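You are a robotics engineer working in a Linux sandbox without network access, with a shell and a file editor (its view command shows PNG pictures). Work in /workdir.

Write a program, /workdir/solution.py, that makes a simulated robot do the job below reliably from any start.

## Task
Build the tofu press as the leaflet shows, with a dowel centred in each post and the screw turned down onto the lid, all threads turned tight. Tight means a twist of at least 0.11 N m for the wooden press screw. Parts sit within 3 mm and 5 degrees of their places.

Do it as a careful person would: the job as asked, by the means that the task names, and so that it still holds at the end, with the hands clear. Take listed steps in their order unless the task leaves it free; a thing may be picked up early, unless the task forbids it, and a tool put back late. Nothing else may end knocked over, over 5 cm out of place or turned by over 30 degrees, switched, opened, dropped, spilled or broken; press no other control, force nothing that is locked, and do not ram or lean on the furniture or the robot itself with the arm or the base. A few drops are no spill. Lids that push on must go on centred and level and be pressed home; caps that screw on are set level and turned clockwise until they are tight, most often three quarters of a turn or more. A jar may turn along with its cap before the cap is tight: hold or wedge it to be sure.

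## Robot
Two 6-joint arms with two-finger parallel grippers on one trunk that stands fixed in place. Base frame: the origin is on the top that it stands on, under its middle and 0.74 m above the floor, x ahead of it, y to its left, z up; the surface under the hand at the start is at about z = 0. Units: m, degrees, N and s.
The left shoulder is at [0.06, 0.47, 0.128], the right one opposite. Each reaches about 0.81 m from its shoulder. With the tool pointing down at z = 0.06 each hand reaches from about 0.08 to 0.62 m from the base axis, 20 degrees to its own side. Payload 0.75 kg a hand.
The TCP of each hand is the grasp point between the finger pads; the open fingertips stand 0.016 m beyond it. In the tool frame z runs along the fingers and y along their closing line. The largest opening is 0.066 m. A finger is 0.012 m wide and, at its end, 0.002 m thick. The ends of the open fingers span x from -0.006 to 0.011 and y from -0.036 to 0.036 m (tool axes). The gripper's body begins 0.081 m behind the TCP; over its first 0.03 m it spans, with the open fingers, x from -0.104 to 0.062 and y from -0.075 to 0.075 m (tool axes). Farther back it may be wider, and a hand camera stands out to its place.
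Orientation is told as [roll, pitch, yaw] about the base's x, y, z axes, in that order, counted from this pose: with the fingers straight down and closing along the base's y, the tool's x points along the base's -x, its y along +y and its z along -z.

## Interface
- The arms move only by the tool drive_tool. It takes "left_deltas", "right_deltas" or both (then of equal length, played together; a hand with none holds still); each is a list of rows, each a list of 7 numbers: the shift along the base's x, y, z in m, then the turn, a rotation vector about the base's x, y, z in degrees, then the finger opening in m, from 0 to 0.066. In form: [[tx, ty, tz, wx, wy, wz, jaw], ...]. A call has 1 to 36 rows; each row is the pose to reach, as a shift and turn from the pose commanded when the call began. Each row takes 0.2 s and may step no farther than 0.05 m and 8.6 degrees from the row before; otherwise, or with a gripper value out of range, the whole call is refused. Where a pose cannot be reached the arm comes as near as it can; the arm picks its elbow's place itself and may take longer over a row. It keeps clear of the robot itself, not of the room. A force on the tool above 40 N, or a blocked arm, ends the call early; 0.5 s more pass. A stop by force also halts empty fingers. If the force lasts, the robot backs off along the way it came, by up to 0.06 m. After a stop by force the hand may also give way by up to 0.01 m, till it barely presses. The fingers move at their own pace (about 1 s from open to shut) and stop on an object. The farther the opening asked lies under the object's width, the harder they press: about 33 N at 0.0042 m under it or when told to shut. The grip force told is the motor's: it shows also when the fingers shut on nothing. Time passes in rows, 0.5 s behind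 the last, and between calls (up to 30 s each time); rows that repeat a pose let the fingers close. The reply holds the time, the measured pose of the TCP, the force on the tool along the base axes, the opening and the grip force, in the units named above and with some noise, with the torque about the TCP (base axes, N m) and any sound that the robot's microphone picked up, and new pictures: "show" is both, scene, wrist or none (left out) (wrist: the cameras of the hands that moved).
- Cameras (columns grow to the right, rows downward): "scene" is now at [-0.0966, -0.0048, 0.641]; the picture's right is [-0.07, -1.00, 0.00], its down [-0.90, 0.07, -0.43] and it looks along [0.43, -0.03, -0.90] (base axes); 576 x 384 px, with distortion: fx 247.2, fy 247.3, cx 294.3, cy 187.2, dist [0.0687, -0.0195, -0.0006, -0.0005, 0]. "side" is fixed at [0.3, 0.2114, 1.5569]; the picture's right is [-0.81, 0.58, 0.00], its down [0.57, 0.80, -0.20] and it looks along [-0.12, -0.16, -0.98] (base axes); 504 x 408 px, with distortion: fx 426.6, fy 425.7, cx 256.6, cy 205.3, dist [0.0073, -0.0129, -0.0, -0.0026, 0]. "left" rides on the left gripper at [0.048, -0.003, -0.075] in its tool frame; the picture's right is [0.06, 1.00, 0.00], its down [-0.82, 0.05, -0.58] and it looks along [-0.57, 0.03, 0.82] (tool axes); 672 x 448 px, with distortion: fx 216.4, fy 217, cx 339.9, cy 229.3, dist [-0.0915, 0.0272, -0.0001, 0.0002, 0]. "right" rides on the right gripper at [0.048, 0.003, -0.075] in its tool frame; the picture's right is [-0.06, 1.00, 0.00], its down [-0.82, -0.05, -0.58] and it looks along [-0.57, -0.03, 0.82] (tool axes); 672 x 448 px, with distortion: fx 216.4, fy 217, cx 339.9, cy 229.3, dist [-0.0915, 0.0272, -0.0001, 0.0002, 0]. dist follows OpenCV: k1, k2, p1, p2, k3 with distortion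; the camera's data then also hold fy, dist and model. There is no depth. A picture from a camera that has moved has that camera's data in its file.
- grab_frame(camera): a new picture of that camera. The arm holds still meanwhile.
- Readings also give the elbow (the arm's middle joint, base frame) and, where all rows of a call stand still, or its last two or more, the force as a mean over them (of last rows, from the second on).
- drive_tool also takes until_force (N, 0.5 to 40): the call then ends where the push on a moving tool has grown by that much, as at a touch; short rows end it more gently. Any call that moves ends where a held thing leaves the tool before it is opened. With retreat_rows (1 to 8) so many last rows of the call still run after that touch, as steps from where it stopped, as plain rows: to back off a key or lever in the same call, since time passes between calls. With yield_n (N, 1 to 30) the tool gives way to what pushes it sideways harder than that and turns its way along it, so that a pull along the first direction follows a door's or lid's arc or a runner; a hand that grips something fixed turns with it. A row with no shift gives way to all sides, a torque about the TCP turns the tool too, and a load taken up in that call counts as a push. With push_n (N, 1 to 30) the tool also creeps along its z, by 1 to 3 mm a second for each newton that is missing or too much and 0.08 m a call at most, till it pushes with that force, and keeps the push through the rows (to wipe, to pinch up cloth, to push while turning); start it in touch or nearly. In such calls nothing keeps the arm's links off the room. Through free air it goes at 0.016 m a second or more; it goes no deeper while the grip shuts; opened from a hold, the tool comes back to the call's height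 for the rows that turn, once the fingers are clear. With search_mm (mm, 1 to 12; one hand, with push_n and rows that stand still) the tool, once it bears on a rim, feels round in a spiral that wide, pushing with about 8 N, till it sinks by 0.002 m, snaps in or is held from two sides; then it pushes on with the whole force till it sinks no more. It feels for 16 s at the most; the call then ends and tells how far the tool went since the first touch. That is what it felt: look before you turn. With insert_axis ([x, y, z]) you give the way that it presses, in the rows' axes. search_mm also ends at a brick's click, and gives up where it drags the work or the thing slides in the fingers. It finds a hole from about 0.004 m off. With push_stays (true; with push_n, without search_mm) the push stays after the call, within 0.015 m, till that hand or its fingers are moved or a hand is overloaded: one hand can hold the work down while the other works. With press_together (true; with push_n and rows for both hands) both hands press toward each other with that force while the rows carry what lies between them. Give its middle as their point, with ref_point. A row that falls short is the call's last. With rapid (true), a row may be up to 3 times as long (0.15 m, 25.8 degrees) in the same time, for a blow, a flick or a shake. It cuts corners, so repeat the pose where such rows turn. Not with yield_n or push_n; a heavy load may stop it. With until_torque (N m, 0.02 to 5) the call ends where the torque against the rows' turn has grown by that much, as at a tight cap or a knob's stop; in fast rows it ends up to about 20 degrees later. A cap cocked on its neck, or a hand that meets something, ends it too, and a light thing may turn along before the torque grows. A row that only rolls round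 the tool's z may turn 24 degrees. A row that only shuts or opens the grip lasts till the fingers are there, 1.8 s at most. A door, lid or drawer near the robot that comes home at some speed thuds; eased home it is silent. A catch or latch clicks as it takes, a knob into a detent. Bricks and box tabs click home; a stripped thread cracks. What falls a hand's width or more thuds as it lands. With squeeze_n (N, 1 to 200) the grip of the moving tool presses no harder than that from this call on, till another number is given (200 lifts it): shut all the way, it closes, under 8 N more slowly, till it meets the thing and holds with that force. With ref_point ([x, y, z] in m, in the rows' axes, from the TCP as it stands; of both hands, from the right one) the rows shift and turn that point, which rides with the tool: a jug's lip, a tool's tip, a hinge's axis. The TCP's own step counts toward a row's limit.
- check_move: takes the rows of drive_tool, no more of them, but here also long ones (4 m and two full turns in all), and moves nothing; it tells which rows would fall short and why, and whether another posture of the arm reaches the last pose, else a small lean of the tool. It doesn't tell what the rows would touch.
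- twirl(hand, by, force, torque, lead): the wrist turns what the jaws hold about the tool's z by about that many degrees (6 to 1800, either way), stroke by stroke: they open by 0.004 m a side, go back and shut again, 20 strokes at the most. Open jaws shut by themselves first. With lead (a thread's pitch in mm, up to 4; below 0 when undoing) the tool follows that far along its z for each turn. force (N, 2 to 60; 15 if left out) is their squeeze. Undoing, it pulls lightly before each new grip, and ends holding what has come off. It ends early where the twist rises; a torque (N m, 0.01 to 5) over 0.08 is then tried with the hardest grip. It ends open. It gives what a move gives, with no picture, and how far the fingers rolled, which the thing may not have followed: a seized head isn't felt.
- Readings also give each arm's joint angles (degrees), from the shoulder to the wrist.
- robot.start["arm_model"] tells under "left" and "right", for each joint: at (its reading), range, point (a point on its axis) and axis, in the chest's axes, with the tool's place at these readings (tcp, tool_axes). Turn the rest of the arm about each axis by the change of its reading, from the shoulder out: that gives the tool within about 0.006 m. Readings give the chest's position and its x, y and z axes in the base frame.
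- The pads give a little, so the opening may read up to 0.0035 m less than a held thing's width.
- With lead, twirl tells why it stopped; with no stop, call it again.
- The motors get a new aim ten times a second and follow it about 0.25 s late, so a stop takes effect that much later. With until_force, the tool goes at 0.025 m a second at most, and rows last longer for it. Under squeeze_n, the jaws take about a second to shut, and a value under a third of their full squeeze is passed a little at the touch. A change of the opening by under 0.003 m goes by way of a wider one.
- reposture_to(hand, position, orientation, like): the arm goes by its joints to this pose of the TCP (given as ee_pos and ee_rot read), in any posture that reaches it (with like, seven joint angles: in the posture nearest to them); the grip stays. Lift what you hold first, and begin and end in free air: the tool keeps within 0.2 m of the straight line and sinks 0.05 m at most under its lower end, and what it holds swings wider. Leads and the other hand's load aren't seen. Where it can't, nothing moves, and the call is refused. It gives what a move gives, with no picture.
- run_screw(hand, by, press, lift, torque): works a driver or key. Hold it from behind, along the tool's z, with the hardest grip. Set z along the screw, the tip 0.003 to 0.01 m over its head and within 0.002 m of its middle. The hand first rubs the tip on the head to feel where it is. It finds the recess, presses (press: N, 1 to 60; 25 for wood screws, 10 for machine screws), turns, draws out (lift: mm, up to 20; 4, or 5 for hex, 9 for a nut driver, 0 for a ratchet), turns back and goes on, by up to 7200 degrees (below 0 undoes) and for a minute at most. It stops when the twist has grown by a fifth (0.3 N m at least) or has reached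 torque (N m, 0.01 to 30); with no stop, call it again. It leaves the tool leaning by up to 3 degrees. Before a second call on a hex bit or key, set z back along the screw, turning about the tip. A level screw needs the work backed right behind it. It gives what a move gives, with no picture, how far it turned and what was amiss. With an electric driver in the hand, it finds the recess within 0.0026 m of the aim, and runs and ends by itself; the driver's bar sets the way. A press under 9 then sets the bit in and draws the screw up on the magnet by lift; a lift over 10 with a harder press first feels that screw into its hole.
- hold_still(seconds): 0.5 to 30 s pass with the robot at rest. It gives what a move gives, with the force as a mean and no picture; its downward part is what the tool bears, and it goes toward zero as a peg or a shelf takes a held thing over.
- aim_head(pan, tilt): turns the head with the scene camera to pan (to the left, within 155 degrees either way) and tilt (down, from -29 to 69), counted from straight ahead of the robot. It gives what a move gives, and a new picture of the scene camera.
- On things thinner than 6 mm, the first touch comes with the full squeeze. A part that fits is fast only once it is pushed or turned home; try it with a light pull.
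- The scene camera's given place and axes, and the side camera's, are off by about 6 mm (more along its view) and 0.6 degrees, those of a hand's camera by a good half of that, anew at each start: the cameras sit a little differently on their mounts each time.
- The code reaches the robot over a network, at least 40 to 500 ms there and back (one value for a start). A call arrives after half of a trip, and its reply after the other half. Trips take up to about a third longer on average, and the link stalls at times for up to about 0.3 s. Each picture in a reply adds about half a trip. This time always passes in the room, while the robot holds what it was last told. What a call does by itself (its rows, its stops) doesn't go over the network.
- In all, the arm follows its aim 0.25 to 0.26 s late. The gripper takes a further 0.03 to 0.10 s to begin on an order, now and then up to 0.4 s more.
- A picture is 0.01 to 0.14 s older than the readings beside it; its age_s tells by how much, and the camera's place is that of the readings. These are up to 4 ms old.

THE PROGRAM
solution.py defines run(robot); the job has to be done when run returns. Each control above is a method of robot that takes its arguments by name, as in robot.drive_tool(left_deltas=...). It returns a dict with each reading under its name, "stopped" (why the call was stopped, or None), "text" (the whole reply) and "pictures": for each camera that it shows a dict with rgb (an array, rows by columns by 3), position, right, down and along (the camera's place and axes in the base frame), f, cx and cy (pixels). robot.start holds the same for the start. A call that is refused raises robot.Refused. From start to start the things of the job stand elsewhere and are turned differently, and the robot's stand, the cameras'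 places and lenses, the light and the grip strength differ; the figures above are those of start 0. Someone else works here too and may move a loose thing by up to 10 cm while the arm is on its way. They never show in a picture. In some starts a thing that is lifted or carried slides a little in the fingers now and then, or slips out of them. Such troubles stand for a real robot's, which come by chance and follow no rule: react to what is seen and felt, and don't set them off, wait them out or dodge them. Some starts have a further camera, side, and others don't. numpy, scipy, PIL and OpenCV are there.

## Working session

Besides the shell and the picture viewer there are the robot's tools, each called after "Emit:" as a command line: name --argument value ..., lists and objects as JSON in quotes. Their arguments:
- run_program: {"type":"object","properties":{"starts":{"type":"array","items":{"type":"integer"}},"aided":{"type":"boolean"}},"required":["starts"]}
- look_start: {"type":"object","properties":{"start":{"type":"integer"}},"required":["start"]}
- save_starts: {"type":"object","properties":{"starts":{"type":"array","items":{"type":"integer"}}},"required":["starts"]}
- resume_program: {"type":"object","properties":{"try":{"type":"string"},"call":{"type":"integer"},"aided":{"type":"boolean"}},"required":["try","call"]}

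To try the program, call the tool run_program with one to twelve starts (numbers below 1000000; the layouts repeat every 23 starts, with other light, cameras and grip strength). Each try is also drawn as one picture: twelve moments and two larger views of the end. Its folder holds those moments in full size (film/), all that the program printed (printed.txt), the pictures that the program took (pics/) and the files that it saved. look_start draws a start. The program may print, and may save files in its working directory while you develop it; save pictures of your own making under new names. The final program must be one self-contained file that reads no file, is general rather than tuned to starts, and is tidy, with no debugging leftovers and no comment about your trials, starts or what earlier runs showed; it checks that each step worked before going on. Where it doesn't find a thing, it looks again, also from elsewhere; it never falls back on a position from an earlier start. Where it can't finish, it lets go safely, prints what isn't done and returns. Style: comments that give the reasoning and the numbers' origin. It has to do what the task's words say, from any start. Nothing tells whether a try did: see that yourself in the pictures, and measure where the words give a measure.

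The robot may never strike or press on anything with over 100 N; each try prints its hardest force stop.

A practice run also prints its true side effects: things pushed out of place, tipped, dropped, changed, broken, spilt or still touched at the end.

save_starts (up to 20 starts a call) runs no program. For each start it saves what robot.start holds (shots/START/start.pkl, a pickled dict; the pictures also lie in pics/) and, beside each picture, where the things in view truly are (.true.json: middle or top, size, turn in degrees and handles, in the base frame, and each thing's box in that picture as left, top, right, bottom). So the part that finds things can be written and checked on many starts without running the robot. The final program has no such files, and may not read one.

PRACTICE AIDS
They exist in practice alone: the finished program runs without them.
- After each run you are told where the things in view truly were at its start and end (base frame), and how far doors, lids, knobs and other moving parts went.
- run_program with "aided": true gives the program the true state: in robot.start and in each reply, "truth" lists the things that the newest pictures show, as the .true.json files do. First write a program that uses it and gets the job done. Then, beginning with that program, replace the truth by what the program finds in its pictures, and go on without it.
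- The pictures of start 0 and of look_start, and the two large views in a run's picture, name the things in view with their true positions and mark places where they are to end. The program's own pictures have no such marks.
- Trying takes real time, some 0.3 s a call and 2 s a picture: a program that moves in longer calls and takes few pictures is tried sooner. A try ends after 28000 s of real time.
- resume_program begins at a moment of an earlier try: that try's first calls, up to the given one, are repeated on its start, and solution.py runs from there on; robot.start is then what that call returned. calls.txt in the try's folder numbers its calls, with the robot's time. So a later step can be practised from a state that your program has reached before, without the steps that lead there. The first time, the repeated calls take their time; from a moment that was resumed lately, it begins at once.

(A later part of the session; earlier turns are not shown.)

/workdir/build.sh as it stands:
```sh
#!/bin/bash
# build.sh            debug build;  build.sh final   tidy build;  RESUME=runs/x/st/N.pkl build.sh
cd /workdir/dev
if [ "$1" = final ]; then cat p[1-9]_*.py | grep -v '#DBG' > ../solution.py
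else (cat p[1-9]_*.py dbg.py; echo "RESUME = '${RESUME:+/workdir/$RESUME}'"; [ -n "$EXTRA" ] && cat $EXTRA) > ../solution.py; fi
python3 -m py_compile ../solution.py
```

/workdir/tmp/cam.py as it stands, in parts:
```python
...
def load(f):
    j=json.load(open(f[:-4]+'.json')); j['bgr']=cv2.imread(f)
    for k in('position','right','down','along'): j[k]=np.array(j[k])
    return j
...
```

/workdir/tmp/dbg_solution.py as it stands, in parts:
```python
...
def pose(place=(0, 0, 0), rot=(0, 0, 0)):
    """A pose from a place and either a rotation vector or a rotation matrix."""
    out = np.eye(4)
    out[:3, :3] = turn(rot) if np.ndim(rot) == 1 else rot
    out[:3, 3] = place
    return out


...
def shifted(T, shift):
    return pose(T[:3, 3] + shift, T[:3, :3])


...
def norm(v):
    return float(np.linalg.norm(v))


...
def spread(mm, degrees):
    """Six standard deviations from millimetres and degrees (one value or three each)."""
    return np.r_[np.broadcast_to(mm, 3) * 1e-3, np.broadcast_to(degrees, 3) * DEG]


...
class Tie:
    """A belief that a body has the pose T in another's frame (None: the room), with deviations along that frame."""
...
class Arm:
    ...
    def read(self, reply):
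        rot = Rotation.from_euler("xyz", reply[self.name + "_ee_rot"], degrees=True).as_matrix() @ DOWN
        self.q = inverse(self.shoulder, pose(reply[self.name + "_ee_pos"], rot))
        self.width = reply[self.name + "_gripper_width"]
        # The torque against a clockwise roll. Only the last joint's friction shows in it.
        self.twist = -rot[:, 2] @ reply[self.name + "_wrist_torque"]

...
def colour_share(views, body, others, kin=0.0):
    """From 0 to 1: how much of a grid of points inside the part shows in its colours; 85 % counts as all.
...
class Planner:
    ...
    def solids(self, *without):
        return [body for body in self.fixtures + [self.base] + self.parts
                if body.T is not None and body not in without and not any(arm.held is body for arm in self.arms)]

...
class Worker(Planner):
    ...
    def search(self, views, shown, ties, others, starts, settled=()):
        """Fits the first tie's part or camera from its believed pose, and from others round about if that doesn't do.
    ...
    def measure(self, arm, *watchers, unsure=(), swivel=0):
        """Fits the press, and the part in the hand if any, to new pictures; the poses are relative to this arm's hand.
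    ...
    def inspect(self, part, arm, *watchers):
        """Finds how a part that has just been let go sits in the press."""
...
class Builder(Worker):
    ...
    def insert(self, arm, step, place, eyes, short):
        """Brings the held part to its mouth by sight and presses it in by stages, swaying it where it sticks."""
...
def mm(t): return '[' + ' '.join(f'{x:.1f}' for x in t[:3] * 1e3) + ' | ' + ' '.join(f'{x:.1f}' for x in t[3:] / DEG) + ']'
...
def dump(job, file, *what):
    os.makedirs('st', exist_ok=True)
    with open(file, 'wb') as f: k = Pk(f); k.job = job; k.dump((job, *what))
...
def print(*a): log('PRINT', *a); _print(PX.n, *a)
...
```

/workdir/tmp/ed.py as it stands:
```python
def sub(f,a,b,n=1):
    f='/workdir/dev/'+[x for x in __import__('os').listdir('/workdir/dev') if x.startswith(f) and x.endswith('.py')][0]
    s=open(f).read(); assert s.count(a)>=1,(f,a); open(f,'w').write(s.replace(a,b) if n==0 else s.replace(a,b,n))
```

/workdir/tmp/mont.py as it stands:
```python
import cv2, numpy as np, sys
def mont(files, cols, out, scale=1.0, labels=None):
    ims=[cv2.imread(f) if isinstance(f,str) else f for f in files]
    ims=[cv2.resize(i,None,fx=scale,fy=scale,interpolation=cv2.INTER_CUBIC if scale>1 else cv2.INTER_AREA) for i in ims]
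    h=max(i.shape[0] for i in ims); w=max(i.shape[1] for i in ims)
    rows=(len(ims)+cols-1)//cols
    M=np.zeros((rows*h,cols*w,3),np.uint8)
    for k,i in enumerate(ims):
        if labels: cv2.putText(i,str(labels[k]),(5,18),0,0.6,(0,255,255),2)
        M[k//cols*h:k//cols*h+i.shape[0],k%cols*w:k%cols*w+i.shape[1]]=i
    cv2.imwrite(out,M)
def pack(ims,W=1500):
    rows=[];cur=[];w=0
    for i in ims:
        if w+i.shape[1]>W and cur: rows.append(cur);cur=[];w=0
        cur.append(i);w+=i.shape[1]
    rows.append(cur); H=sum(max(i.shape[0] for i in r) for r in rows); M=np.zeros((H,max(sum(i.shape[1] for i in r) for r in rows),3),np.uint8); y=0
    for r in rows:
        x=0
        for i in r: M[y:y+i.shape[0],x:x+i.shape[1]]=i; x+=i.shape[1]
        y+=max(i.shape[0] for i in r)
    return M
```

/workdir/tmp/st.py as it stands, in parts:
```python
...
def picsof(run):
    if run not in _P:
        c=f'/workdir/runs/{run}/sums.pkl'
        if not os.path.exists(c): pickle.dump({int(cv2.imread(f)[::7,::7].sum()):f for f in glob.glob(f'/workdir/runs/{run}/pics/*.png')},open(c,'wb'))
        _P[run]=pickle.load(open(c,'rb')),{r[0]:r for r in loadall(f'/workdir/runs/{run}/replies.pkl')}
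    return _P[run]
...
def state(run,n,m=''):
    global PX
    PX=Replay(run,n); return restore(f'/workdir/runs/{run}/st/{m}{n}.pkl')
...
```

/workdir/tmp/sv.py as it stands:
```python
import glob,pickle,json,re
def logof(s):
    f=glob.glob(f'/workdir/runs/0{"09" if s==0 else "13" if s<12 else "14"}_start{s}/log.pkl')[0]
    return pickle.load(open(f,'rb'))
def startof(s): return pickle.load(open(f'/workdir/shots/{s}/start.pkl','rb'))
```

View /workdir/tmp/a.png

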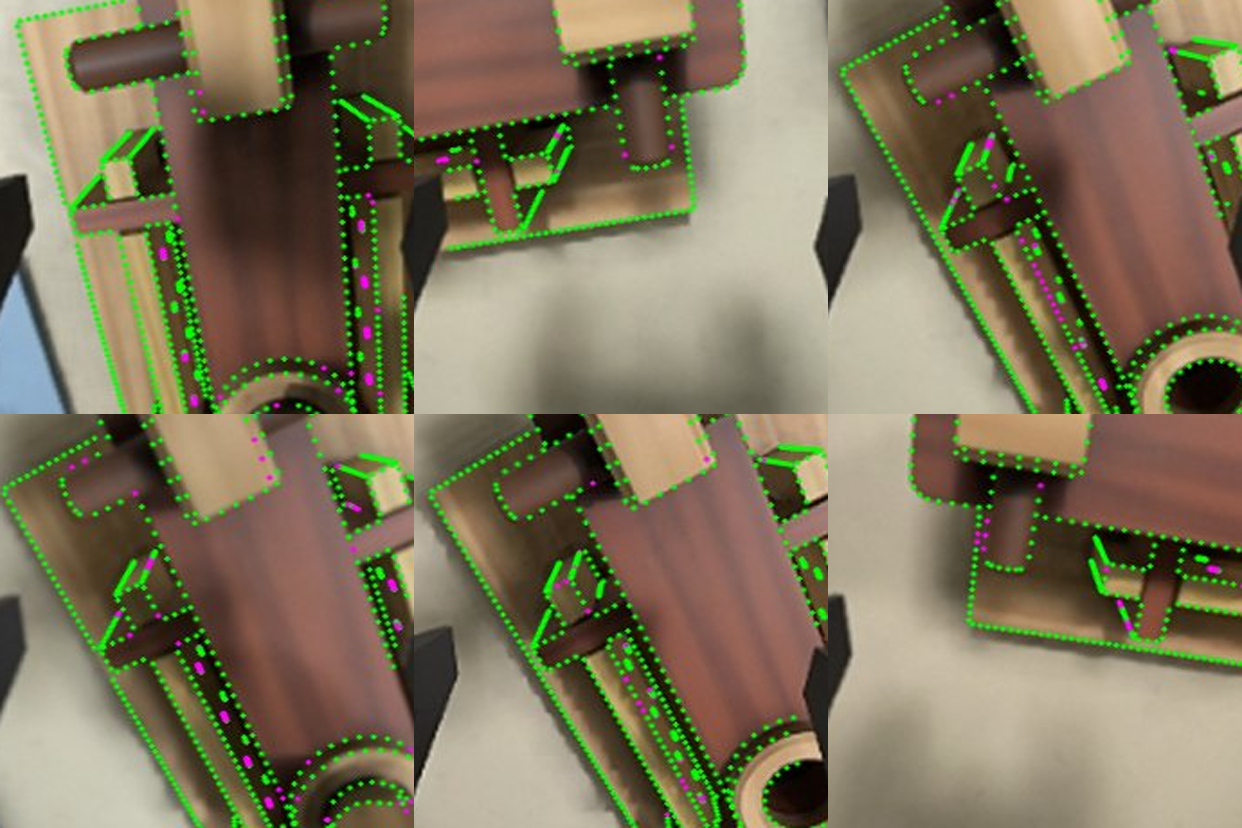

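```bash
cd /workdir && cat > tmp/h26.py <<'EOF'
exec(open('/workdir/tmp/st.py').read())
def log(*a): pass
def show(*a): pass
os.chdir('/workdir/tmp')
def variant(J,part,views,seat0,sz,reset):
    others, found = J.solids(part, *J.fixtures), []
    slid = [part.place @ pose([0, k * 0.006, -0.0015]) for k in range(-4, 5)]
    s0=seat0.copy()
    if reset: s0[2,3]=slid[0][2,3]
    for k, seat in enumerate([s0] + slid):
        part.T = J.base.T @ seat
        q = J.search(views, [part], [Tie(part, None, part.T, spread((2,2,sz), 2))], others, 2 if k else 16)
        found.append((q * colour_share(views, part, others, 0.7) - 0.03 * bool(k), part.T))
    return max(found, key=lambda p: p[0])
res=[]
for s in sys.argv[2:]:
    run=f'036_start{s}'
    for n in sorted(int(os.path.basename(f)[1:-4]) for f in glob.glob(f'/workdir/runs/{run}/st/i*.pkl')):
        J,name,a=state(run,n,'i')
        part=a[0]
        if part.name!='dowel': continue
        R=picsof(run)[1]
        try: views=J.measure(*a[1:],unsure=[part])
        except Trouble: continue
        seat0=part.seat.copy()
        tr=sum((R[n+1+i][3].get('truth') or [] for i in range(len(a)-1)),[])
        try: c=[min((np.array(t['centre']) for t in tr if k in t['name']),key=lambda c:norm((c-part.T[:3,3])[:2])) for k in ('dowel','post')]
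        except ValueError: continue
        if norm((c[0]-c[1])[:2])>0.04 or norm(c[0]-part.T[:3,3])>0.05: continue
        true=(c[0]-c[1])@J.base.T[:3,1]
        post=min(J.kinds['post'],key=lambda p:norm((p.T-part.T)[:2,3]))
        kind='two' if len(a)>2 else 'top' if views[0].T[2,3]-part.T[2,3]>0.12 and abs((views[0].T-part.T)[:3,3]@J.base.T[:3,1])<0.02 else 'near'
        row=[]
        for sz,reset in ((2,0),(2,1),(0.5,1)):
            q,T=variant(J,part,views,seat0,sz,reset)
            row+=[((T-post.T)[:3,3]@J.base.T[:3,1]-true)*1e3,q,(inv(J.base.T)@T)[2,3]*1e3-126]
        res.append((s,n,kind,row))
pickle.dump(res,open(f'h26_{sys.argv[1]}.pkl','wb'))
EOF
(timeout 500 python3 tmp/h26.py a 152 154 155 159 2>&1 | tail -3) & (timeout 500 python3 tmp/h26.py b 156 157 158 2>&1 | tail -3); wait
cat > tmp/h27.py <<'EOF'
import pickle,glob,numpy as np
res=sum((pickle.load(open(f,'rb')) for f in glob.glob('/workdir/tmp/h26_*.pkl')),[])
for kind in ('two','top','near'):
    A=np.array([r[3] for r in res if r[2]==kind]); print(kind,len(A))
    for j,nm in enumerate(('old','reset','tight')):
        e,q,z=A[:,3*j:3*j+3].T
        print('  ',nm,f'rms {np.sqrt((e**2).mean()):.2f} max {abs(e).max():.1f} >1.5:{(abs(e)>1.5).sum()} q mean {q.mean():.2f} min {q.min():.2f} z mean {z.mean():.1f} min {z.min():.1f}')
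EOF
python3 tmp/h27.py
```

```text
two 14
   old rms 0.62 max 1.4 >1.5:0 q mean 0.72 min 0.67 z mean -0.0 min -1.2
   reset rms 0.63 max 1.6 >1.5:1 q mean 0.73 min 0.67 z mean -0.1 min -1.2
   tight rms 0.63 max 1.6 >1.5:1 q mean 0.72 min 0.67 z mean 0.0 min -0.7
top 48
   old rms 0.93 max 2.6 >1.5:3 q mean 0.70 min 0.59 z mean -2.2 min -5.9
   reset rms 0.74 max 1.7 >1.5:1 q mean 0.70 min 0.60 z mean -1.5 min -4.2
   tight rms 0.66 max 1.8 >1.5:2 q mean 0.68 min 0.52 z mean -0.2 min -0.4
near 66
   old rms 1.34 max 6.2 >1.5:14 q mean 0.61 min 0.48 z mean -1.6 min -6.9
   reset rms 1.21 max 6.2 >1.5:7 q mean 0.61 min 0.48 z mean -0.8 min -3.1
   tight rms 1.34 max 6.6 >1.5:7 q mean 0.60 min 0.47 z mean 0.1 min -0.7
```

```bash
cd /workdir && cat > tmp/e1.py <<'EOF'
import sys; sys.path.insert(0,'/workdir/tmp')
from ed import sub
sub('p8_', '''        others, found = self.solids(part, *self.fixtures), []
        # A dowel may have slid anywhere along its hole. It lies on the beam, 1.5 mm under the hole's middle.
        slid = [part.place @ pose([0, k * 0.006, -0.0015]) for k in range(-4, 5) if part.name == "dowel"]
        for k, seat in enumerate([part.seat] + slid):
''', '''        others, seats, found = self.solids(part, *self.fixtures), [part.seat], []
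        if part.name == "dowel":
            # It lies on the beam, 1.5 mm under the middle of its hole, and may have slid anywhere along that.
            lying = shifted(part.place, -0.0015 * Z)
            seats = [shifted(part.seat, (lying - part.seat)[2, 3] * Z)]
            seats += [lying @ pose(k * 0.006 * Y) for k in range(-4, 5)]
        for k, seat in enumerate(seats):
''')
sub('p9_', 'From above its place shows to about 0.5 mm. Held,', 'From above its place shows to about 0.7 mm. Held,')
EOF
python3 tmp/e1.py && ./build.sh && cp solution.py tmp/dbg_solution.py && (timeout 280 python3 tmp/mock.py 3 2>&1 | tail -2 | cut -c1-200) & 
sleep 5; cd /workdir; cat > tmp/h28.py <<'EOF'
exec(open('/workdir/tmp/st.py').read())
def log(*a):
    if a[0]=='SEAT': print(*a[:4])
def show(*a): pass
os.chdir('/workdir/tmp')
for n in (411,449,454,529,701,717):
    J,name,a=state('036_start157',n,'i'); J.inspect(*a)
EOF
timeout 200 python3 tmp/h28.py 2>&1 | tail -8 | cut -c1-150; wait
```

```text
SEAT beam 0.85 [0.1 0.1 -1.0 | 0.1 -0.0 0.3]
SEAT dowel 0.75 [-1.1 -23.4 -2.5 | 1.4 -0.2 -0.1]
SEAT dowel 0.74 [-0.7 -23.0 -2.2 | 1.6 0.2 0.1]
SEAT dowel 0.71 [0.2 1.5 -3.1 | 2.1 -0.2 -0.9]
SEAT dowel 0.71 [-0.7 -1.6 -3.5 | 0.1 0.2 0.6]
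SEAT dowel 0.68 [-0.9 0.4 -3.0 | 2.6 0.2 0.2]
3:0 drag loL4.9 loL4.8 shL4.8 shL4.7 liL4.9 poR4.8 poR4.3 beR4.7 doR3.8 re-do1 doR3.5 re-do1 scR4.5 poker1.93 pokel2.0 OK ['l:pokel2.0:-3', 'l:pokel2.0:-5', 'r:poker1.93:-3', 'r:poker1.93:-5']  841s c
```

```bash
cd /workdir && ./build.sh final && python3 tmp/lint.py 2>&1 | tail -12 | cut -c1-200; wc -l solution.py; grep -n -E "DBG|truth|log\(|open\(|pickle" solution.py | head; cp solution.py final_037.py; rm -rf dev_bak_037; cp -r dev dev_bak_037
```

```text
attrs never read set()
undefined set()
2648 lines; long: 0 120
2648 solution.py
867:    """Two numbers for the hue that don't depend on the brightness: log(red / green) and log(green / blue)."""
868:    logs = np.log(cv2.GaussianBlur(rgb.astype(np.float32), (0, 0), 0.8) + 4)
```

```bash
cd /workdir && cmp solution.py final_037.py && echo same && ls -d runs/03[6-9]_* | tr '\n' ' '
```

```text
same
runs/036_start152 runs/036_start154 runs/036_start155 runs/036_start156 runs/036_start157 runs/036_start158 runs/036_start159 
```

Emit:
run_program --starts '[160,161,162,163,164,165,166,167,168,169,170,171]' --aided false

```text
start 160: the program ran to its end; ended at 1497 s after 794 calls; force stops 0; side effects: none; picture: runs/037_start160/film.png
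truly, at the start (base frame, m): tofu press base middle [0.302, 0.083, 0.02], turned -84.0 degrees; long mould side middle [0.411, 0.469, 0.04], turned -90.0 degrees; short mould side middle [0.286, 0.479, 0.038], turned -90.0 degrees; press post middle [0.347, -0.5, 0.013], turned 169.0 degrees; beam dowel middle [0.223, -0.149, 0.024], turned -79.0 degrees; long mould side middle [0.351, 0.469, 0.04], turned -90.0 degrees; short mould side middle [0.226, 0.479, 0.038], turned -90.0 degrees; press post middle [0.249, -0.299, 0.092], turned 89.0 degrees; beam dowel middle [0.236, -0.218, 0.024], turned -79.0 degrees; mould lid middle [0.169, 0.297, 0.045], turned 87.0 degrees; press beam middle [0.073, -0.196, 0.015], turned 94.0 degrees; wooden press screw middle [0.342, -0.187, 0.049], turned 112.0 degrees; tofu press leaflet middle [0.554, -0.045, 0.133], turned -95.0 degrees; blue draining board middle [0.257, -0.246, 0.018], turned -79.0 degrees; blue draining board middle [0.316, 0.414, 0.011], turned -90.0 degrees
truly, at the end (base frame, m): tofu press base middle [0.262, 0.009, 0.02], turned -172.0 degrees; long mould side middle [0.256, 0.054, 0.065], turned -172.0 degrees; short mould side middle [0.202, 0.001, 0.068], turned 98.0 degrees; press post middle [0.373, 0.024, 0.088], turned -172.0 degrees; beam dowel middle [0.373, 0.023, 0.146], turned -172.0 degrees; long mould side middle [0.269, -0.036, 0.065], turned 8.0 degrees; short mould side middle [0.322, 0.017, 0.068], turned 98.0 degrees; press post middle [0.152, -0.007, 0.088], turned -171.0 degrees; beam dowel middle [0.151, -0.007, 0.146], turned 9.0 degrees; mould lid middle [0.262, 0.008, 0.078], turned -172.0 degrees; press beam middle [0.262, 0.009, 0.135], turned -172.0 degrees; wooden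 press screw middle [0.262, 0.009, 0.155], turned 14.0 degrees; blue draining board middle [0.316, 0.414, 0.011], turned -90.0 degrees; blue draining board middle [0.257, -0.245, 0.018], turned -79.0 degrees
trouble: the right hand stopped: stopped in row 7 (right hand): the held thing left the tool; the commanded pose is now the measured one
while clearing up: the beam isn't in the hand
The press is built and its screw is tight.

start 161: the program ran to its end; ended at 1256 s after 699 calls; force stops 0; side effects: none; picture: runs/037_start161/film.png
truly, at the start (base frame, m): tofu press base middle [0.371, -0.027, 0.02], turned 7.0 degrees; long mould side middle [0.417, 0.371, 0.04], turned -114.0 degrees; short mould side middle [0.307, 0.43, 0.038], turned -114.0 degrees; press post middle [0.26, -0.521, 0.082], turned 94.0 degrees; beam dowel middle [0.36, -0.212, 0.024], turned -92.0 degrees; long mould side middle [0.363, 0.395, 0.04], turned -114.0 degrees; short mould side middle [0.252, 0.454, 0.038], turned -114.0 degrees; press post middle [0.126, -0.216, 0.082], turned 21.0 degrees; beam dowel middle [0.357, -0.282, 0.024], turned -92.0 degrees; mould lid middle [0.289, 0.226, 0.048], turned -116.0 degrees; press beam middle [0.271, -0.309, 0.033], turned -92.0 degrees; wooden press screw middle [0.439, -0.29, 0.049], turned 90.0 degrees; blue draining board middle [0.371, -0.314, 0.018], turned -92.0 degrees; blue draining board middle [0.308, 0.358, 0.011], turned -114.0 degrees; tofu press leaflet middle [0.631, 0.112, 0.133], turned -90.0 degrees
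truly, at the end (base frame, m): tofu press base middle [0.255, -0.006, 0.02], turned -3.0 degrees; long mould side middle [0.252, -0.052, 0.065], turned -3.0 degrees; short mould side middle [0.315, -0.01, 0.068], turned -93.0 degrees; press post middle [0.143, 0.001, 0.088], turned 177.0 degrees; beam dowel middle [0.143, 0.001, 0.146], turned -3.0 degrees; long mould side middle [0.257, 0.038, 0.065], turned 177.0 degrees; short mould side middle [0.195, -0.004, 0.068], turned 87.0 degrees; press post middle [0.366, -0.012, 0.088], turned -3.0 degrees; beam dowel middle [0.366, -0.013, 0.146], turned -3.0 degrees; mould lid middle [0.255, -0.006, 0.078], turned 176.0 degrees; press beam middle [0.255, -0.006, 0.135], turned -4.0 degrees; wooden press screw middle [0.255, -0.006, 0.155], turned 121.0 degrees; blue draining board middle [0.309, 0.358, 0.011], turned -114.0 degrees; blue draining board middle [0.371, -0.314, 0.018], turned -92.0 degrees
The press is built and its screw is tight.

start 162: the program ran to its end; ended at 1322 s after 694 calls; force stops 0; side effects: none; picture: runs/037_start162/film.png
truly, at the start (base frame, m): tofu press base middle [0.359, 0.014, 0.02], turned 119.0 degrees; long mould side middle [0.476, 0.433, 0.04], turned -90.0 degrees; short mould side middle [0.351, 0.442, 0.038], turned -90.0 degrees; press post middle [0.293, -0.413, 0.092], turned -38.0 degrees; beam dowel middle [0.338, -0.24, 0.024], turned -97.0 degrees; long mould side middle [0.416, 0.432, 0.04], turned -90.0 degrees; short mould side middle [0.291, 0.441, 0.038], turned -90.0 degrees; press post middle [0.552, -0.248, 0.082], turned -127.0 degrees; beam dowel middle [0.329, -0.309, 0.024], turned -97.0 degrees; mould lid middle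 [0.166, 0.327, 0.038], turned 50.0 degrees; press beam middle [0.218, -0.379, 0.033], turned -92.0 degrees; wooden press screw middle [0.54, -0.411, 0.039], turned 32.0 degrees; blue draining board middle [0.381, 0.377, 0.011], turned -90.0 degrees; tofu press leaflet middle [0.625, 0.015, 0.133], turned -90.0 degrees; blue draining board middle [0.34, -0.342, 0.018], turned -97.0 degrees
truly, at the end (base frame, m): tofu press base middle [0.255, -0.007, 0.02], turned 179.0 degrees; long mould side middle [0.256, 0.038, 0.065], turned -1.0 degrees; short mould side middle [0.195, -0.007, 0.068], turned 89.0 degrees; press post middle [0.366, -0.008, 0.088], turned 0.0 degrees; beam dowel middle [0.366, -0.008, 0.146], turned 180.0 degrees; long mould side middle [0.255, -0.052, 0.065], turned -1.0 degrees; short mould side middle [0.315, -0.008, 0.068], turned 89.0 degrees; press post middle [0.143, -0.006, 0.088], turned 0.0 degrees; beam dowel middle [0.143, -0.005, 0.146], turned -1.0 degrees; mould lid middle [0.255, -0.007, 0.078], turned 179.0 degrees; press beam middle [0.254, -0.007, 0.135], turned 179.0 degrees; wooden press screw middle [0.254, -0.007, 0.155], turned 65.0 degrees; blue draining board middle [0.38, 0.377, 0.011], turned -89.0 degrees; blue draining board middle [0.341, -0.341, 0.018], turned -97.0 degrees
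The press is built and its screw is tight.

start 163: the program ran to its end; ended at 1252 s after 749 calls; force stops 0; side effects: none; picture: runs/037_start163/film.png
truly, at the start (base frame, m): tofu press base middle [0.389, 0.017, 0.02], turned 79.0 degrees; long mould side middle [0.412, 0.478, 0.04], turned -79.0 degrees; short mould side middle [0.288, 0.464, 0.038], turned -79.0 degrees; press post middle [0.115, -0.254, 0.082], turned -155.0 degrees; beam dowel middle [0.354, -0.208, 0.024], turned -88.0 degrees; long mould side middle [0.353, 0.466, 0.04], turned -79.0 degrees; short mould side middle [0.229, 0.453, 0.038], turned -79.0 degrees; press post middle [0.324, -0.532, 0.082], turned -121.0 degrees; beam dowel middle [0.357, -0.278, 0.024], turned -88.0 degrees; mould lid middle [0.097, 0.148, 0.038], turned -15.0 degrees; press beam middle [0.193, -0.072, 0.021], turned 104.0 degrees; wooden press screw middle [0.396, -0.339, 0.049], turned -170.0 degrees; blue draining board middle [0.329, 0.406, 0.011], turned -79.0 degrees; tofu press leaflet middle [0.625, -0.016, 0.133], turned -89.0 degrees; blue draining board middle [0.372, -0.309, 0.018], turned -88.0 degrees
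truly, at the end (base frame, m): tofu press base middle [0.246, -0.009, 0.02], turned -3.0 degrees; long mould side middle [0.249, 0.035, 0.065], turned 177.0 degrees; short mould side middle [0.186, -0.008, 0.068], turned -93.0 degrees; press post middle [0.358, -0.015, 0.088], turned 178.0 degrees; beam dowel middle [0.133, -0.004, 0.146], turned 177.0 degrees; long mould side middle [0.244, -0.055, 0.065], turned 177.0 degrees; short mould side middle [0.306, -0.013, 0.068], turned 87.0 degrees; press post middle [0.134, -0.005, 0.088], turned -3.0 degrees; beam dowel middle [0.357, -0.015, 0.146], turned -3.0 degrees; mould lid middle [0.246, -0.01, 0.078], turned 177.0 degrees; press beam middle [0.246, -0.01, 0.135], turned -3.0 degrees; wooden press screw middle [0.246, -0.01, 0.155], turned -123.0 degrees; blue draining board middle [0.329, 0.406, 0.011], turned -79.0 degrees; blue draining board middle [0.372, -0.308, 0.018], turned -88.0 degrees
The press is built and its screw is tight.

start 164: the program ran to its end; ended at 1270 s after 736 calls; force stops 0; side effects: none; picture: runs/037_start164/film.png
truly, at the start (base frame, m): tofu press base middle [0.199, -0.027, 0.02], turned 5.0 degrees; long mould side middle [0.45, 0.437, 0.04], turned -90.0 degrees; short mould side middle [0.325, 0.448, 0.038], turned -90.0 degrees; press post middle [0.337, -0.421, 0.092], turned 104.0 degrees; beam dowel middle [0.354, -0.249, 0.024], turned -89.0 degrees; long mould side middle [0.39, 0.437, 0.04], turned -90.0 degrees; short mould side middle [0.265, 0.448, 0.038], turned -90.0 degrees; press post middle [0.349, -0.363, 0.092], turned 12.0 degrees; beam dowel middle [0.355, -0.319, 0.024], turned -89.0 degrees; mould lid middle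 [0.21, 0.218, 0.044], turned -44.0 degrees; press beam middle [0.271, -0.351, 0.033], turned -89.0 degrees; wooden press screw middle [0.162, -0.348, 0.039], turned 177.0 degrees; blue draining board middle [0.355, 0.383, 0.011], turned -90.0 degrees; blue draining board middle [0.371, -0.349, 0.018], turned -89.0 degrees; tofu press leaflet middle [0.629, 0.049, 0.133], turned -91.0 degrees
truly, at the end (base frame, m): tofu press base middle [0.253, -0.009, 0.02], turned -3.0 degrees; long mould side middle [0.251, -0.054, 0.065], turned -3.0 degrees; short mould side middle [0.194, -0.005, 0.068], turned -93.0 degrees; press post middle [0.142, -0.002, 0.088], turned 177.0 degrees; beam dowel middle [0.365, -0.014, 0.146], turned -3.0 degrees; long mould side middle [0.256, 0.036, 0.065], turned 177.0 degrees; short mould side middle [0.313, -0.012, 0.068], turned 87.0 degrees; press post middle [0.365, -0.015, 0.088], turned 176.0 degrees; beam dowel middle [0.141, -0.001, 0.146], turned -3.0 degrees; mould lid middle [0.253, -0.008, 0.078], turned 177.0 degrees; press beam middle [0.254, -0.008, 0.135], turned -3.0 degrees; wooden press screw middle [0.254, -0.008, 0.155], turned 122.0 degrees; blue draining board middle [0.352, 0.383, 0.011], turned -90.0 degrees; blue draining board middle [0.371, -0.35, 0.018], turned -89.0 degrees
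The press is built and its screw is tight.

start 165: the program ran to its end; ended at 1269 s after 710 calls; force stops 0; side effects: none; picture: runs/037_start165/film.png
truly, at the start (base frame, m): tofu press base middle [0.313, 0.05, 0.02], turned -157.0 degrees; long mould side middle [0.46, 0.427, 0.04], turned -93.0 degrees; short mould side middle [0.335, 0.444, 0.038], turned -93.0 degrees; press post middle [0.603, -0.245, 0.082], turned 125.0 degrees; beam dowel middle [0.311, -0.203, 0.024], turned -94.0 degrees; long mould side middle [0.4, 0.43, 0.04], turned -93.0 degrees; short mould side middle [0.276, 0.447, 0.038], turned -93.0 degrees; press post middle [0.33, -0.376, 0.092], turned -155.0 degrees; beam dowel middle [0.306, -0.273, 0.024], turned -94.0 degrees; mould lid middle [0.271, 0.278, 0.048], turned -7.0 degrees; press beam middle [0.153, -0.254, 0.02], turned 93.0 degrees; wooden press screw middle [0.333, -0.455, 0.049], turned -8.0 degrees; tofu press leaflet middle [0.614, 0.027, 0.133], turned -89.0 degrees; blue draining board middle [0.362, 0.377, 0.011], turned -93.0 degrees; blue draining board middle [0.319, -0.305, 0.018], turned -94.0 degrees
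truly, at the end (base frame, m): tofu press base middle [0.242, -0.005, 0.02], turned 179.0 degrees; long mould side middle [0.242, -0.05, 0.065], turned -2.0 degrees; short mould side middle [0.183, -0.004, 0.068], turned -91.0 degrees; press post middle [0.131, -0.002, 0.088], turned 178.0 degrees; beam dowel middle [0.13, -0.002, 0.146], turned 177.0 degrees; long mould side middle [0.244, 0.039, 0.065], turned 178.0 degrees; short mould side middle [0.304, -0.007, 0.068], turned 89.0 degrees; press post middle [0.355, -0.008, 0.088], turned 179.0 degrees; beam dowel middle [0.354, -0.008, 0.146], turned 179.0 degrees; mould lid middle [0.243, -0.006, 0.078], turned 179.0 degrees; press beam middle [0.242, -0.004, 0.135], turned -1.0 degrees; wooden press screw middle [0.242, -0.004, 0.155], turned 68.0 degrees; blue draining board middle [0.36, 0.378, 0.011], turned -93.0 degrees; blue draining board middle [0.319, -0.304, 0.018], turned -94.0 degrees
The press is built and its screw is tight.

start 166: the program ran to its end; ended at 1376 s after 769 calls; force stops 0; side effects: none; picture: runs/037_start166/film.png
truly, at the start (base frame, m): tofu press base middle [0.364, 0.032, 0.02], turned 87.0 degrees; long mould side middle [0.45, 0.419, 0.04], turned -94.0 degrees; short mould side middle [0.326, 0.437, 0.038], turned -94.0 degrees; press post middle [0.618, -0.382, 0.082], turned -16.0 degrees; beam dowel middle [0.318, -0.226, 0.024], turned -91.0 degrees; long mould side middle [0.39, 0.423, 0.04], turned -94.0 degrees; short mould side middle [0.266, 0.442, 0.038], turned -94.0 degrees; press post middle [0.421, -0.112, 0.057], turned 178.0 degrees; beam dowel middle [0.316, -0.296, 0.024], turned -91.0 degrees; mould lid middle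 [0.198, 0.302, 0.045], turned 64.0 degrees; press beam middle [0.137, -0.191, 0.015], turned -120.0 degrees; wooden press screw middle [0.353, -0.364, 0.049], turned 114.0 degrees; blue draining board middle [0.351, 0.371, 0.011], turned -94.0 degrees; tofu press leaflet middle [0.59, -0.022, 0.133], turned -91.0 degrees; blue draining board middle [0.33, -0.328, 0.018], turned -91.0 degrees
truly, at the end (base frame, m): tofu press base middle [0.254, -0.008, 0.02], turned -4.0 degrees; long mould side middle [0.252, -0.053, 0.065], turned -4.0 degrees; short mould side middle [0.315, -0.012, 0.068], turned 86.0 degrees; press post middle [0.142, -0.001, 0.088], turned -4.0 degrees; beam dowel middle [0.142, -0.001, 0.146], turned 177.0 degrees; long mould side middle [0.257, 0.037, 0.065], turned 176.0 degrees; short mould side middle [0.194, -0.004, 0.068], turned -93.0 degrees; press post middle [0.365, -0.015, 0.088], turned 175.0 degrees; beam dowel middle [0.365, -0.016, 0.146], turned -4.0 degrees; mould lid middle [0.254, -0.009, 0.078], turned 177.0 degrees; press beam middle [0.254, -0.009, 0.135], turned -4.0 degrees; wooden press screw middle [0.254, -0.009, 0.155], turned -176.0 degrees; blue draining board middle [0.351, 0.371, 0.011], turned -94.0 degrees; blue draining board middle [0.33, -0.327, 0.018], turned -91.0 degrees
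The press is built and its screw is tight.

start 167: the program ran to its end; ended at 1626 s after 786 calls; force stops 0; side effects: none; picture: runs/037_start167/film.png
truly, at the start (base frame, m): tofu press base middle [0.405, 0.026, 0.02], turned -95.0 degrees; long mould side middle [0.418, 0.411, 0.04], turned -107.0 degrees; short mould side middle [0.301, 0.456, 0.038], turned -107.0 degrees; press post middle [0.603, -0.309, 0.082], turned 149.0 degrees; beam dowel middle [0.34, -0.229, 0.024], turned -90.0 degrees; long mould side middle [0.36, 0.428, 0.04], turned -107.0 degrees; short mould side middle [0.243, 0.473, 0.038], turned -107.0 degrees; press post middle [0.584, -0.414, 0.082], turned -179.0 degrees; beam dowel middle [0.34, -0.299, 0.024], turned -90.0 degrees; mould lid middle [0.211, 0.0, 0.038], turned 74.0 degrees; press beam middle [0.167, -0.298, 0.015], turned 101.0 degrees; wooden press screw middle [0.469, -0.207, 0.049], turned -9.0 degrees; blue draining board middle [0.311, 0.385, 0.011], turned -107.0 degrees; blue draining board middle [0.355, -0.33, 0.018], turned -90.0 degrees; tofu press leaflet middle [0.622, -0.024, 0.133], turned -88.0 degrees
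truly, at the end (base frame, m): tofu press base middle [0.244, -0.006, 0.02], turned 178.0 degrees; long mould side middle [0.243, -0.051, 0.065], turned -2.0 degrees; short mould side middle [0.184, -0.004, 0.068], turned 88.0 degrees; press post middle [0.356, -0.01, 0.088], turned 179.0 degrees; beam dowel middle [0.133, -0.002, 0.146], turned 178.0 degrees; long mould side middle [0.246, 0.039, 0.065], turned 178.0 degrees; short mould side middle [0.305, -0.008, 0.068], turned 88.0 degrees; press post middle [0.133, -0.002, 0.088], turned 178.0 degrees; beam dowel middle [0.356, -0.01, 0.146], turned 178.0 degrees; mould lid middle [0.243, -0.007, 0.078], turned -2.0 degrees; press beam middle [0.244, -0.006, 0.135], turned 178.0 degrees; wooden press screw middle [0.244, -0.006, 0.155], turned 3.0 degrees; blue draining board middle [0.31, 0.385, 0.011], turned -106.0 degrees; blue draining board middle [0.355, -0.33, 0.018], turned -90.0 degrees
trouble: the lid isn't where it was
The press is built and its screw is tight.

start 168: the program ran to its end; ended at 1496 s after 808 calls; force stops 0; side effects: none; picture: runs/037_start168/film.png
truly, at the start (base frame, m): tofu press base middle [0.339, 0.042, 0.02], turned 158.0 degrees; long mould side middle [0.44, 0.462, 0.04], turned -81.0 degrees; short mould side middle [0.315, 0.451, 0.038], turned -81.0 degrees; press post middle [0.354, -0.316, 0.092], turned -177.0 degrees; beam dowel middle [0.285, -0.196, 0.024], turned -84.0 degrees; long mould side middle [0.38, 0.452, 0.04], turned -81.0 degrees; short mould side middle [0.255, 0.441, 0.038], turned -81.0 degrees; press post middle [0.531, -0.385, 0.082], turned 20.0 degrees; beam dowel middle [0.293, -0.266, 0.024],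 turned -84.0 degrees; mould lid middle [0.371, 0.293, 0.048], turned 9.0 degrees; press beam middle [0.158, -0.284, 0.02], turned -84.0 degrees; wooden press screw middle [0.521, -0.504, 0.039], turned -117.0 degrees; tofu press leaflet middle [0.624, 0.026, 0.133], turned -89.0 degrees; blue draining board middle [0.311, -0.295, 0.018], turned -84.0 degrees; blue draining board middle [0.355, 0.392, 0.011], turned -81.0 degrees
truly, at the end (base frame, m): tofu press base middle [0.244, -0.013, 0.02], turned 178.0 degrees; long mould side middle [0.246, 0.031, 0.065], turned -2.0 degrees; short mould side middle [0.184, -0.012, 0.068], turned -92.0 degrees; press post middle [0.356, -0.017, 0.088], turned 178.0 degrees; beam dowel middle [0.132, -0.008, 0.146], turned 178.0 degrees; long mould side middle [0.242, -0.059, 0.065], turned 178.0 degrees; short mould side middle [0.304, -0.015, 0.068], turned 88.0 degrees; press post middle [0.133, -0.008, 0.088], turned 178.0 degrees; beam dowel middle [0.356, -0.017, 0.146], turned -3.0 degrees; mould lid middle [0.244, -0.013, 0.078], turned 178.0 degrees; press beam middle [0.244, -0.013, 0.135], turned -2.0 degrees; wooden press screw middle [0.244, -0.013, 0.155], turned 64.0 degrees; blue draining board middle [0.354, 0.392, 0.011], turned -80.0 degrees; blue draining board middle [0.312, -0.295, 0.018], turned -84.0 degrees
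trouble: the post doesn't find its way in
The press is built and its screw is tight.

start 169: the program ran to its end; ended at 1461 s after 746 calls; force stops 0; side effects: none; picture: runs/037_start169/film.png
truly, at the start (base frame, m): tofu press base middle [0.356, 0.089, 0.02], turned 170.0 degrees; long mould side middle [0.446, 0.425, 0.04], turned -89.0 degrees; short mould side middle [0.321, 0.432, 0.038], turned -89.0 degrees; press post middle [0.474, -0.198, 0.092], turned 9.0 degrees; beam dowel middle [0.336, -0.241, 0.024], turned -91.0 degrees; long mould side middle [0.386, 0.424, 0.04], turned -89.0 degrees; short mould side middle [0.261, 0.431, 0.038], turned -89.0 degrees; press post middle [0.513, -0.458, 0.082], turned -20.0 degrees; beam dowel middle [0.334, -0.311, 0.024], turned -91.0 degrees; mould lid middle [0.227, 0.276, 0.048], turned -19.0 degrees; press beam middle [0.213, -0.26, 0.024], turned 89.0 degrees; wooden press screw middle [0.5, -0.378, 0.039], turned -66.0 degrees; blue draining board middle [0.352, 0.368, 0.011], turned -89.0 degrees; tofu press leaflet middle [0.623, 0.004, 0.133], turned -88.0 degrees; blue draining board middle [0.349, -0.342, 0.018], turned -91.0 degrees
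truly, at the end (base frame, m): tofu press base middle [0.253, -0.021, 0.02], turned 176.0 degrees; long mould side middle [0.257, 0.024, 0.065], turned -4.0 degrees; short mould side middle [0.193, -0.016, 0.068], turned -94.0 degrees; press post middle [0.365, -0.029, 0.088], turned -5.0 degrees; beam dowel middle [0.366, -0.029, 0.146], turned 176.0 degrees; long mould side middle [0.251, -0.065, 0.065], turned -4.0 degrees; short mould side middle [0.314, -0.024, 0.068], turned 86.0 degrees; press post middle [0.142, -0.014, 0.088], turned -3.0 degrees; beam dowel middle [0.142, -0.014, 0.146], turned 176.0 degrees; mould lid middle [0.253, -0.021, 0.078], turned -4.0 degrees; press beam middle [0.254, -0.021, 0.135], turned 176.0 degrees; wooden press screw middle [0.254, -0.021, 0.155], turned 179.0 degrees; blue draining board middle [0.353, 0.368, 0.011], turned -89.0 degrees; blue draining board middle [0.349, -0.341, 0.018], turned -91.0 degrees
The press is built and its screw is tight.

start 170: the program ran to its end; ended at 1727 s after 811 calls; force stops 0; side effects: none; picture: runs/037_start170/film.png
truly, at the start (base frame, m): tofu press base middle [0.256, 0.014, 0.02], turned -100.0 degrees; long mould side middle [0.462, 0.404, 0.04], turned -86.0 degrees; short mould side middle [0.337, 0.405, 0.038], turned -86.0 degrees; press post middle [0.075, -0.157, 0.082], turned -38.0 degrees; beam dowel middle [0.349, -0.205, 0.024], turned -91.0 degrees; long mould side middle [0.402, 0.4, 0.04], turned -86.0 degrees; short mould side middle [0.277, 0.401, 0.038], turned -86.0 degrees; press post middle [0.621, -0.197, 0.016], turned 90.0 degrees; beam dowel middle [0.348, -0.275, 0.024], turned -91.0 degrees; mould lid middle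 [0.112, 0.247, 0.038], turned -145.0 degrees; press beam middle [0.27, -0.426, 0.028], turned 53.0 degrees; wooden press screw middle [0.537, -0.335, 0.039], turned -85.0 degrees; blue draining board middle [0.363, -0.306, 0.018], turned -91.0 degrees; blue draining board middle [0.371, 0.343, 0.011], turned -86.0 degrees
truly, at the end (base frame, m): tofu press base middle [0.254, -0.012, 0.02], turned 175.0 degrees; long mould side middle [0.259, 0.032, 0.065], turned 175.0 degrees; short mould side middle [0.194, -0.007, 0.068], turned -96.0 degrees; press post middle [0.365, -0.023, 0.088], turned 174.0 degrees; beam dowel middle [0.366, -0.022, 0.146], turned -5.0 degrees; long mould side middle [0.249, -0.057, 0.065], turned -5.0 degrees; short mould side middle [0.314, -0.019, 0.068], turned 83.0 degrees; press post middle [0.143, -0.001, 0.088], turned 175.0 degrees; beam dowel middle [0.143, -0.001, 0.146], turned 175.0 degrees; mould lid middle [0.254, -0.012, 0.078], turned -5.0 degrees; press beam middle [0.254, -0.012, 0.135], turned 174.0 degrees; wooden press screw middle [0.254, -0.012, 0.155], turned -56.0 degrees; blue draining board middle [0.371, 0.343, 0.011], turned -86.0 degrees; blue draining board middle [0.363, -0.306, 0.018], turned -91.0 degrees
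The press is built and its screw is tight.

start 171: the program ran to its end; ended at 1247 s after 675 calls; force stops 0; side effects: none; picture: runs/037_start171/film.png
truly, at the start (base frame, m): tofu press base middle [0.29, 0.034, 0.02], turned 12.0 degrees; long mould side middle [0.395, 0.48, 0.04], turned -88.0 degrees; short mould side middle [0.269, 0.486, 0.038], turned -88.0 degrees; press post middle [0.426, -0.348, 0.092], turned -36.0 degrees; beam dowel middle [0.29, -0.179, 0.024], turned -90.0 degrees; long mould side middle [0.335, 0.478, 0.04], turned -88.0 degrees; short mould side middle [0.209, 0.485, 0.038], turned -88.0 degrees; press post middle [0.414, -0.254, 0.092], turned -126.0 degrees; beam dowel middle [0.29, -0.249, 0.024], turned -90.0 degrees; mould lid middle [0.291, 0.235, 0.044], turned -83.0 degrees; press beam middle [0.205, -0.28, 0.033], turned -90.0 degrees; wooden press screw middle [0.441, -0.462, 0.039], turned -174.0 degrees; tofu press leaflet middle [0.567, -0.01, 0.133], turned -94.0 degrees; blue draining board middle [0.301, 0.422, 0.011], turned -88.0 degrees; blue draining board middle [0.305, -0.28, 0.018], turned -90.0 degrees
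truly, at the end (base frame, m): tofu press base middle [0.26, -0.004, 0.02], turned 0.0 degrees; long mould side middle [0.261, 0.041, 0.065], turned 179.0 degrees; short mould side middle [0.201, -0.003, 0.068], turned 89.0 degrees; press post middle [0.372, -0.005, 0.088], turned 0.0 degrees; beam dowel middle [0.372, -0.004, 0.146], turned -1.0 degrees; long mould side middle [0.261, -0.049, 0.065], turned 179.0 degrees; short mould side middle [0.321, -0.005, 0.068], turned -90.0 degrees; press post middle [0.148, -0.003, 0.088], turned 0.0 degrees; beam dowel middle [0.148, -0.002, 0.146], turned -2.0 degrees; mould lid middle [0.261, -0.005, 0.078], turned 180.0 degrees; press beam middle [0.26, -0.004, 0.135], turned 179.0 degrees; wooden press screw middle [0.26, -0.004, 0.155], turned -115.0 degrees; blue draining board middle [0.301, 0.422, 0.011], turned -88.0 degrees; blue draining board middle [0.305, -0.28, 0.018], turned -90.0 degrees
The press is built and its screw is tight.
```

```bash
cd /workdir; head -2 e035.txt tmp/e035.txt 2>/dev/null | cut -c1-260; cat tmp/judge.py; cat > tmp/e037.txt <<'EOF'
160 262 9 20 -172 256 54 65 -172 202 1 68 98 373 24 88 -172 373 23 146 -172 269 -36 65 8 322 17 68 98 152 -7 88 -171 151 -7 146 9 262 8 78 -172 262 9 135 -172 262 9 155 14
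161 255 -6 20 -3 252 -52 65 -3 315 -10 68 -93 143 1 88 177 143 1 146 -3 257 38 65 177 195 -4 68 87 366 -12 88 -3 366 -13 146 -3 255 -6 78 176 255 -6 135 -4 255 -6 155 121
162 255 -7 20 179 256 38 65 -1 195 -7 68 89 366 -8 88 0 366 -8 146 180 255 -52 65 -1 315 -8 68 89 143 -6 88 0 143 -5 146 -1 255 -7 78 179 254 -7 135 179 254 -7 155 65
163 246 -9 20 -3 249 35 65 177 186 -8 68 -93 358 -15 88 178 133 -4 146 177 244 -55 65 177 306 -13 68 87 134 -5 88 -3 357 -15 146 -3 246 -10 78 177 246 -10 135 -3 246 -10 155 -123
164 253 -9 20 -3 251 -54 65 -3 194 -5 68 -93 142 -2 88 177 365 -14 146 -3 256 36 65 177 313 -12 68 87 365 -15 88 176 141 -1 146 -3 253 -8 78 177 254 -8 135 -3 254 -8 155 122
165 242 -5 20 179 242 -50 65 -2 183 -4 68 -91 131 -2 88 178 130 -2 146 177 244 39 65 178 304 -7 68 89 355 -8 88 179 354 -8 146 179 243 -6 78 179 242 -4 135 -1 242 -4 155 68
166 254 -8 20 -4 252 -53 65 -4 315 -12 68 86 142 -1 88 -4 142 -1 146 177 257 37 65 176 194 -4 68 -93 365 -15 88 175 365 -16 146 -4 254 -9 78 177 254 -9 135 -4 254 -9 155 -176
167 244 -6 20 178 243 -51 65 -2 184 -4 68 88 356 -10 88 179 133 -2 146 178 246 39 65 178 305 -8 68 88 133 -2 88 178 356 -10 146 178 243 -7 78 -2 244 -6 135 178 244 -6 155 3
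168 244 -13 20 178 246 31 65 -2 184 -12 68 -92 356 -17 88 178 132 -8 146 178 242 -59 65 178 304 -15 68 88 133 -8 88 178 356 -17 146 -3 244 -13 78 178 244 -13 135 -2 244 -13 155 64
169 253 -21 20 176 257 24 65 -4 193 -16 68 -94 365 -29 88 -5 366 -29 146 176 251 -65 65 -4 314 -24 68 86 142 -14 88 -3 142 -14 146 176 253 -21 78 -4 254 -21 135 176 254 -21 155 179
170 254 -12 20 175 259 32 65 175 194 -7 68 -96 365 -23 88 174 366 -22 146 -5 249 -57 65 -5 314 -19 68 83 143 -1 88 175 143 -1 146 175 254 -12 78 -5 254 -12 135 174 254 -12 155 -56
171 260 -4 20 0 261 41 65 179 201 -3 68 89 372 -5 88 0 372 -4 146 -1 261 -49 65 179 321 -5 68 -90 148 -3 88 0 148 -2 146 -2 261 -5 78 180 260 -4 135 179 260 -4 155 -115
EOF
python3 tmp/judge.py tmp/e037.txt 2>&1 | tail -14 | cut -c1-200; ls runs/037_start160 | head; cat runs/037_start160/printed.txt | cut -c1-200
```

```text
==> tmp/e035.txt <==
142 241 -11 20 178 242 34 65 178 180 -9 68 -91 129 -8 88 178 129 -9 146 -2 240 -56 65 -2 301 -12 68 89 353 -14 88 179 353 -13 146 0 241 -12 78 179 241 -11 135 -2 241 -11 155 68
143 255 -11 20 -2 256 34 65 178 314 -13 68 88 143 -7 88 -2 142 -7 146 179 253 -56 65 178 194 -9 68 -92 367 -15 88 177 368 -15 146 -2 254 -10 78 178 255 -11 135 -2 255 -11 155 67
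# rows: start then x y z yaw for base, long, short, post, dowel, long, short, post, dowel, lid, beam, screw
import sys, numpy as np
N='base long short post dowel long short post dowel lid beam screw'.split()
W={'long':([(0,45),(0,-45)],65,0),'short':([(60,0),(-60,0)],67.7,90),'lid':([(0,0)],77.7,0),'post':([(112,0),(-112,0)],88,0),'beam':([(0,0)],135,0),'dowel':([(112,0),(-112,0)],146,0),'screw':([(0,0)],155,None)}
for line in open(sys.argv[1]):
    v=line.split()
    if not v: continue
    A=np.array(v[1:],float).reshape(12,4); b=A[0]; a=np.radians(b[3]); R=np.array([[np.cos(a),np.sin(a)],[-np.sin(a),np.cos(a)]])
    out=[];ang=[];P={}
    for n,r in zip(N[1:],A[1:]):
        p=R@(r[:2]-b[:2]); w,z,y=W[n]; d=min((p-q for q in np.array(w)),key=np.linalg.norm); out.append((round(float(np.hypot(np.linalg.norm(d),r[2]-z)),1),n)); P[n,p[0]>0]=p
        if y is not None: ang.append(abs((r[3]-b[3]-y+90)%180-90))
    print(v[0],'worst',sorted(out)[::-1][:3],'angle',max(ang),'dowel-post',[round(float((P['dowel',k]-P['post',k])[1]),1) for k in (True,False)])
160 worst [(1.6, 'dowel'), (1.0, 'post'), (1.0, 'lid')] angle 1.0 dowel-post [-0.1, 1.0]
161 worst [(1.4, 'dowel'), (1.2, 'short'), (1.2, 'long')] angle 1.0 dowel-post [-1.0, 0.0]
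162 worst [(1.4, 'post'), (1.4, 'dowel'), (1.1, 'short')] angle 1.0 dowel-post [-1.0, 0.0]
163 worst [(2.2, 'short'), (1.9, 'post'), (1.4, 'dowel')] angle 1.0 dowel-post [-0.1, 0.9]
164 worst [(2.1, 'dowel'), (1.4, 'screw'), (1.4, 'post')] angle 1.0 dowel-post [1.0, 0.9]
165 worst [(2.2, 'short'), (1.6, 'long'), (1.5, 'post')] angle 2.0 dowel-post [0.0, 0.0]
166 worst [(1.2, 'short'), (1.1, 'post'), (1.1, 'long')] angle 1.0 dowel-post [-1.0, 0.0]
167 worst [(1.4, 'lid'), (1.1, 'short'), (0.9, 'post')] angle 1.0 dowel-post [0.0, 0.0]
168 worst [(1.4, 'post'), (1.1, 'short'), (1.1, 'long')] angle 1.0 dowel-post [0.0, 0.0]
169 worst [(1.7, 'short'), (1.4, 'long'), (1.3, 'dowel')] angle 1.0 dowel-post [0.0, -0.1]
170 worst [(1.8, 'short'), (1.4, 'post'), (1.4, 'post')] angle 2.0 dowel-post [0.0, -1.1]
171 worst [(2.0, 'dowel'), (1.4, 'short'), (1.4, 'short')] angle 2.0 dowel-post [1.0, 1.0]
calls.txt
film
film.png
pics
printed.txt
solution.py
trouble: the right hand stopped: stopped in row 7 (right hand): the held thing left the tool; the commanded pose is now the measured one
while clearing up: the beam isn't in the hand
The press is built and its screw is tight.
```

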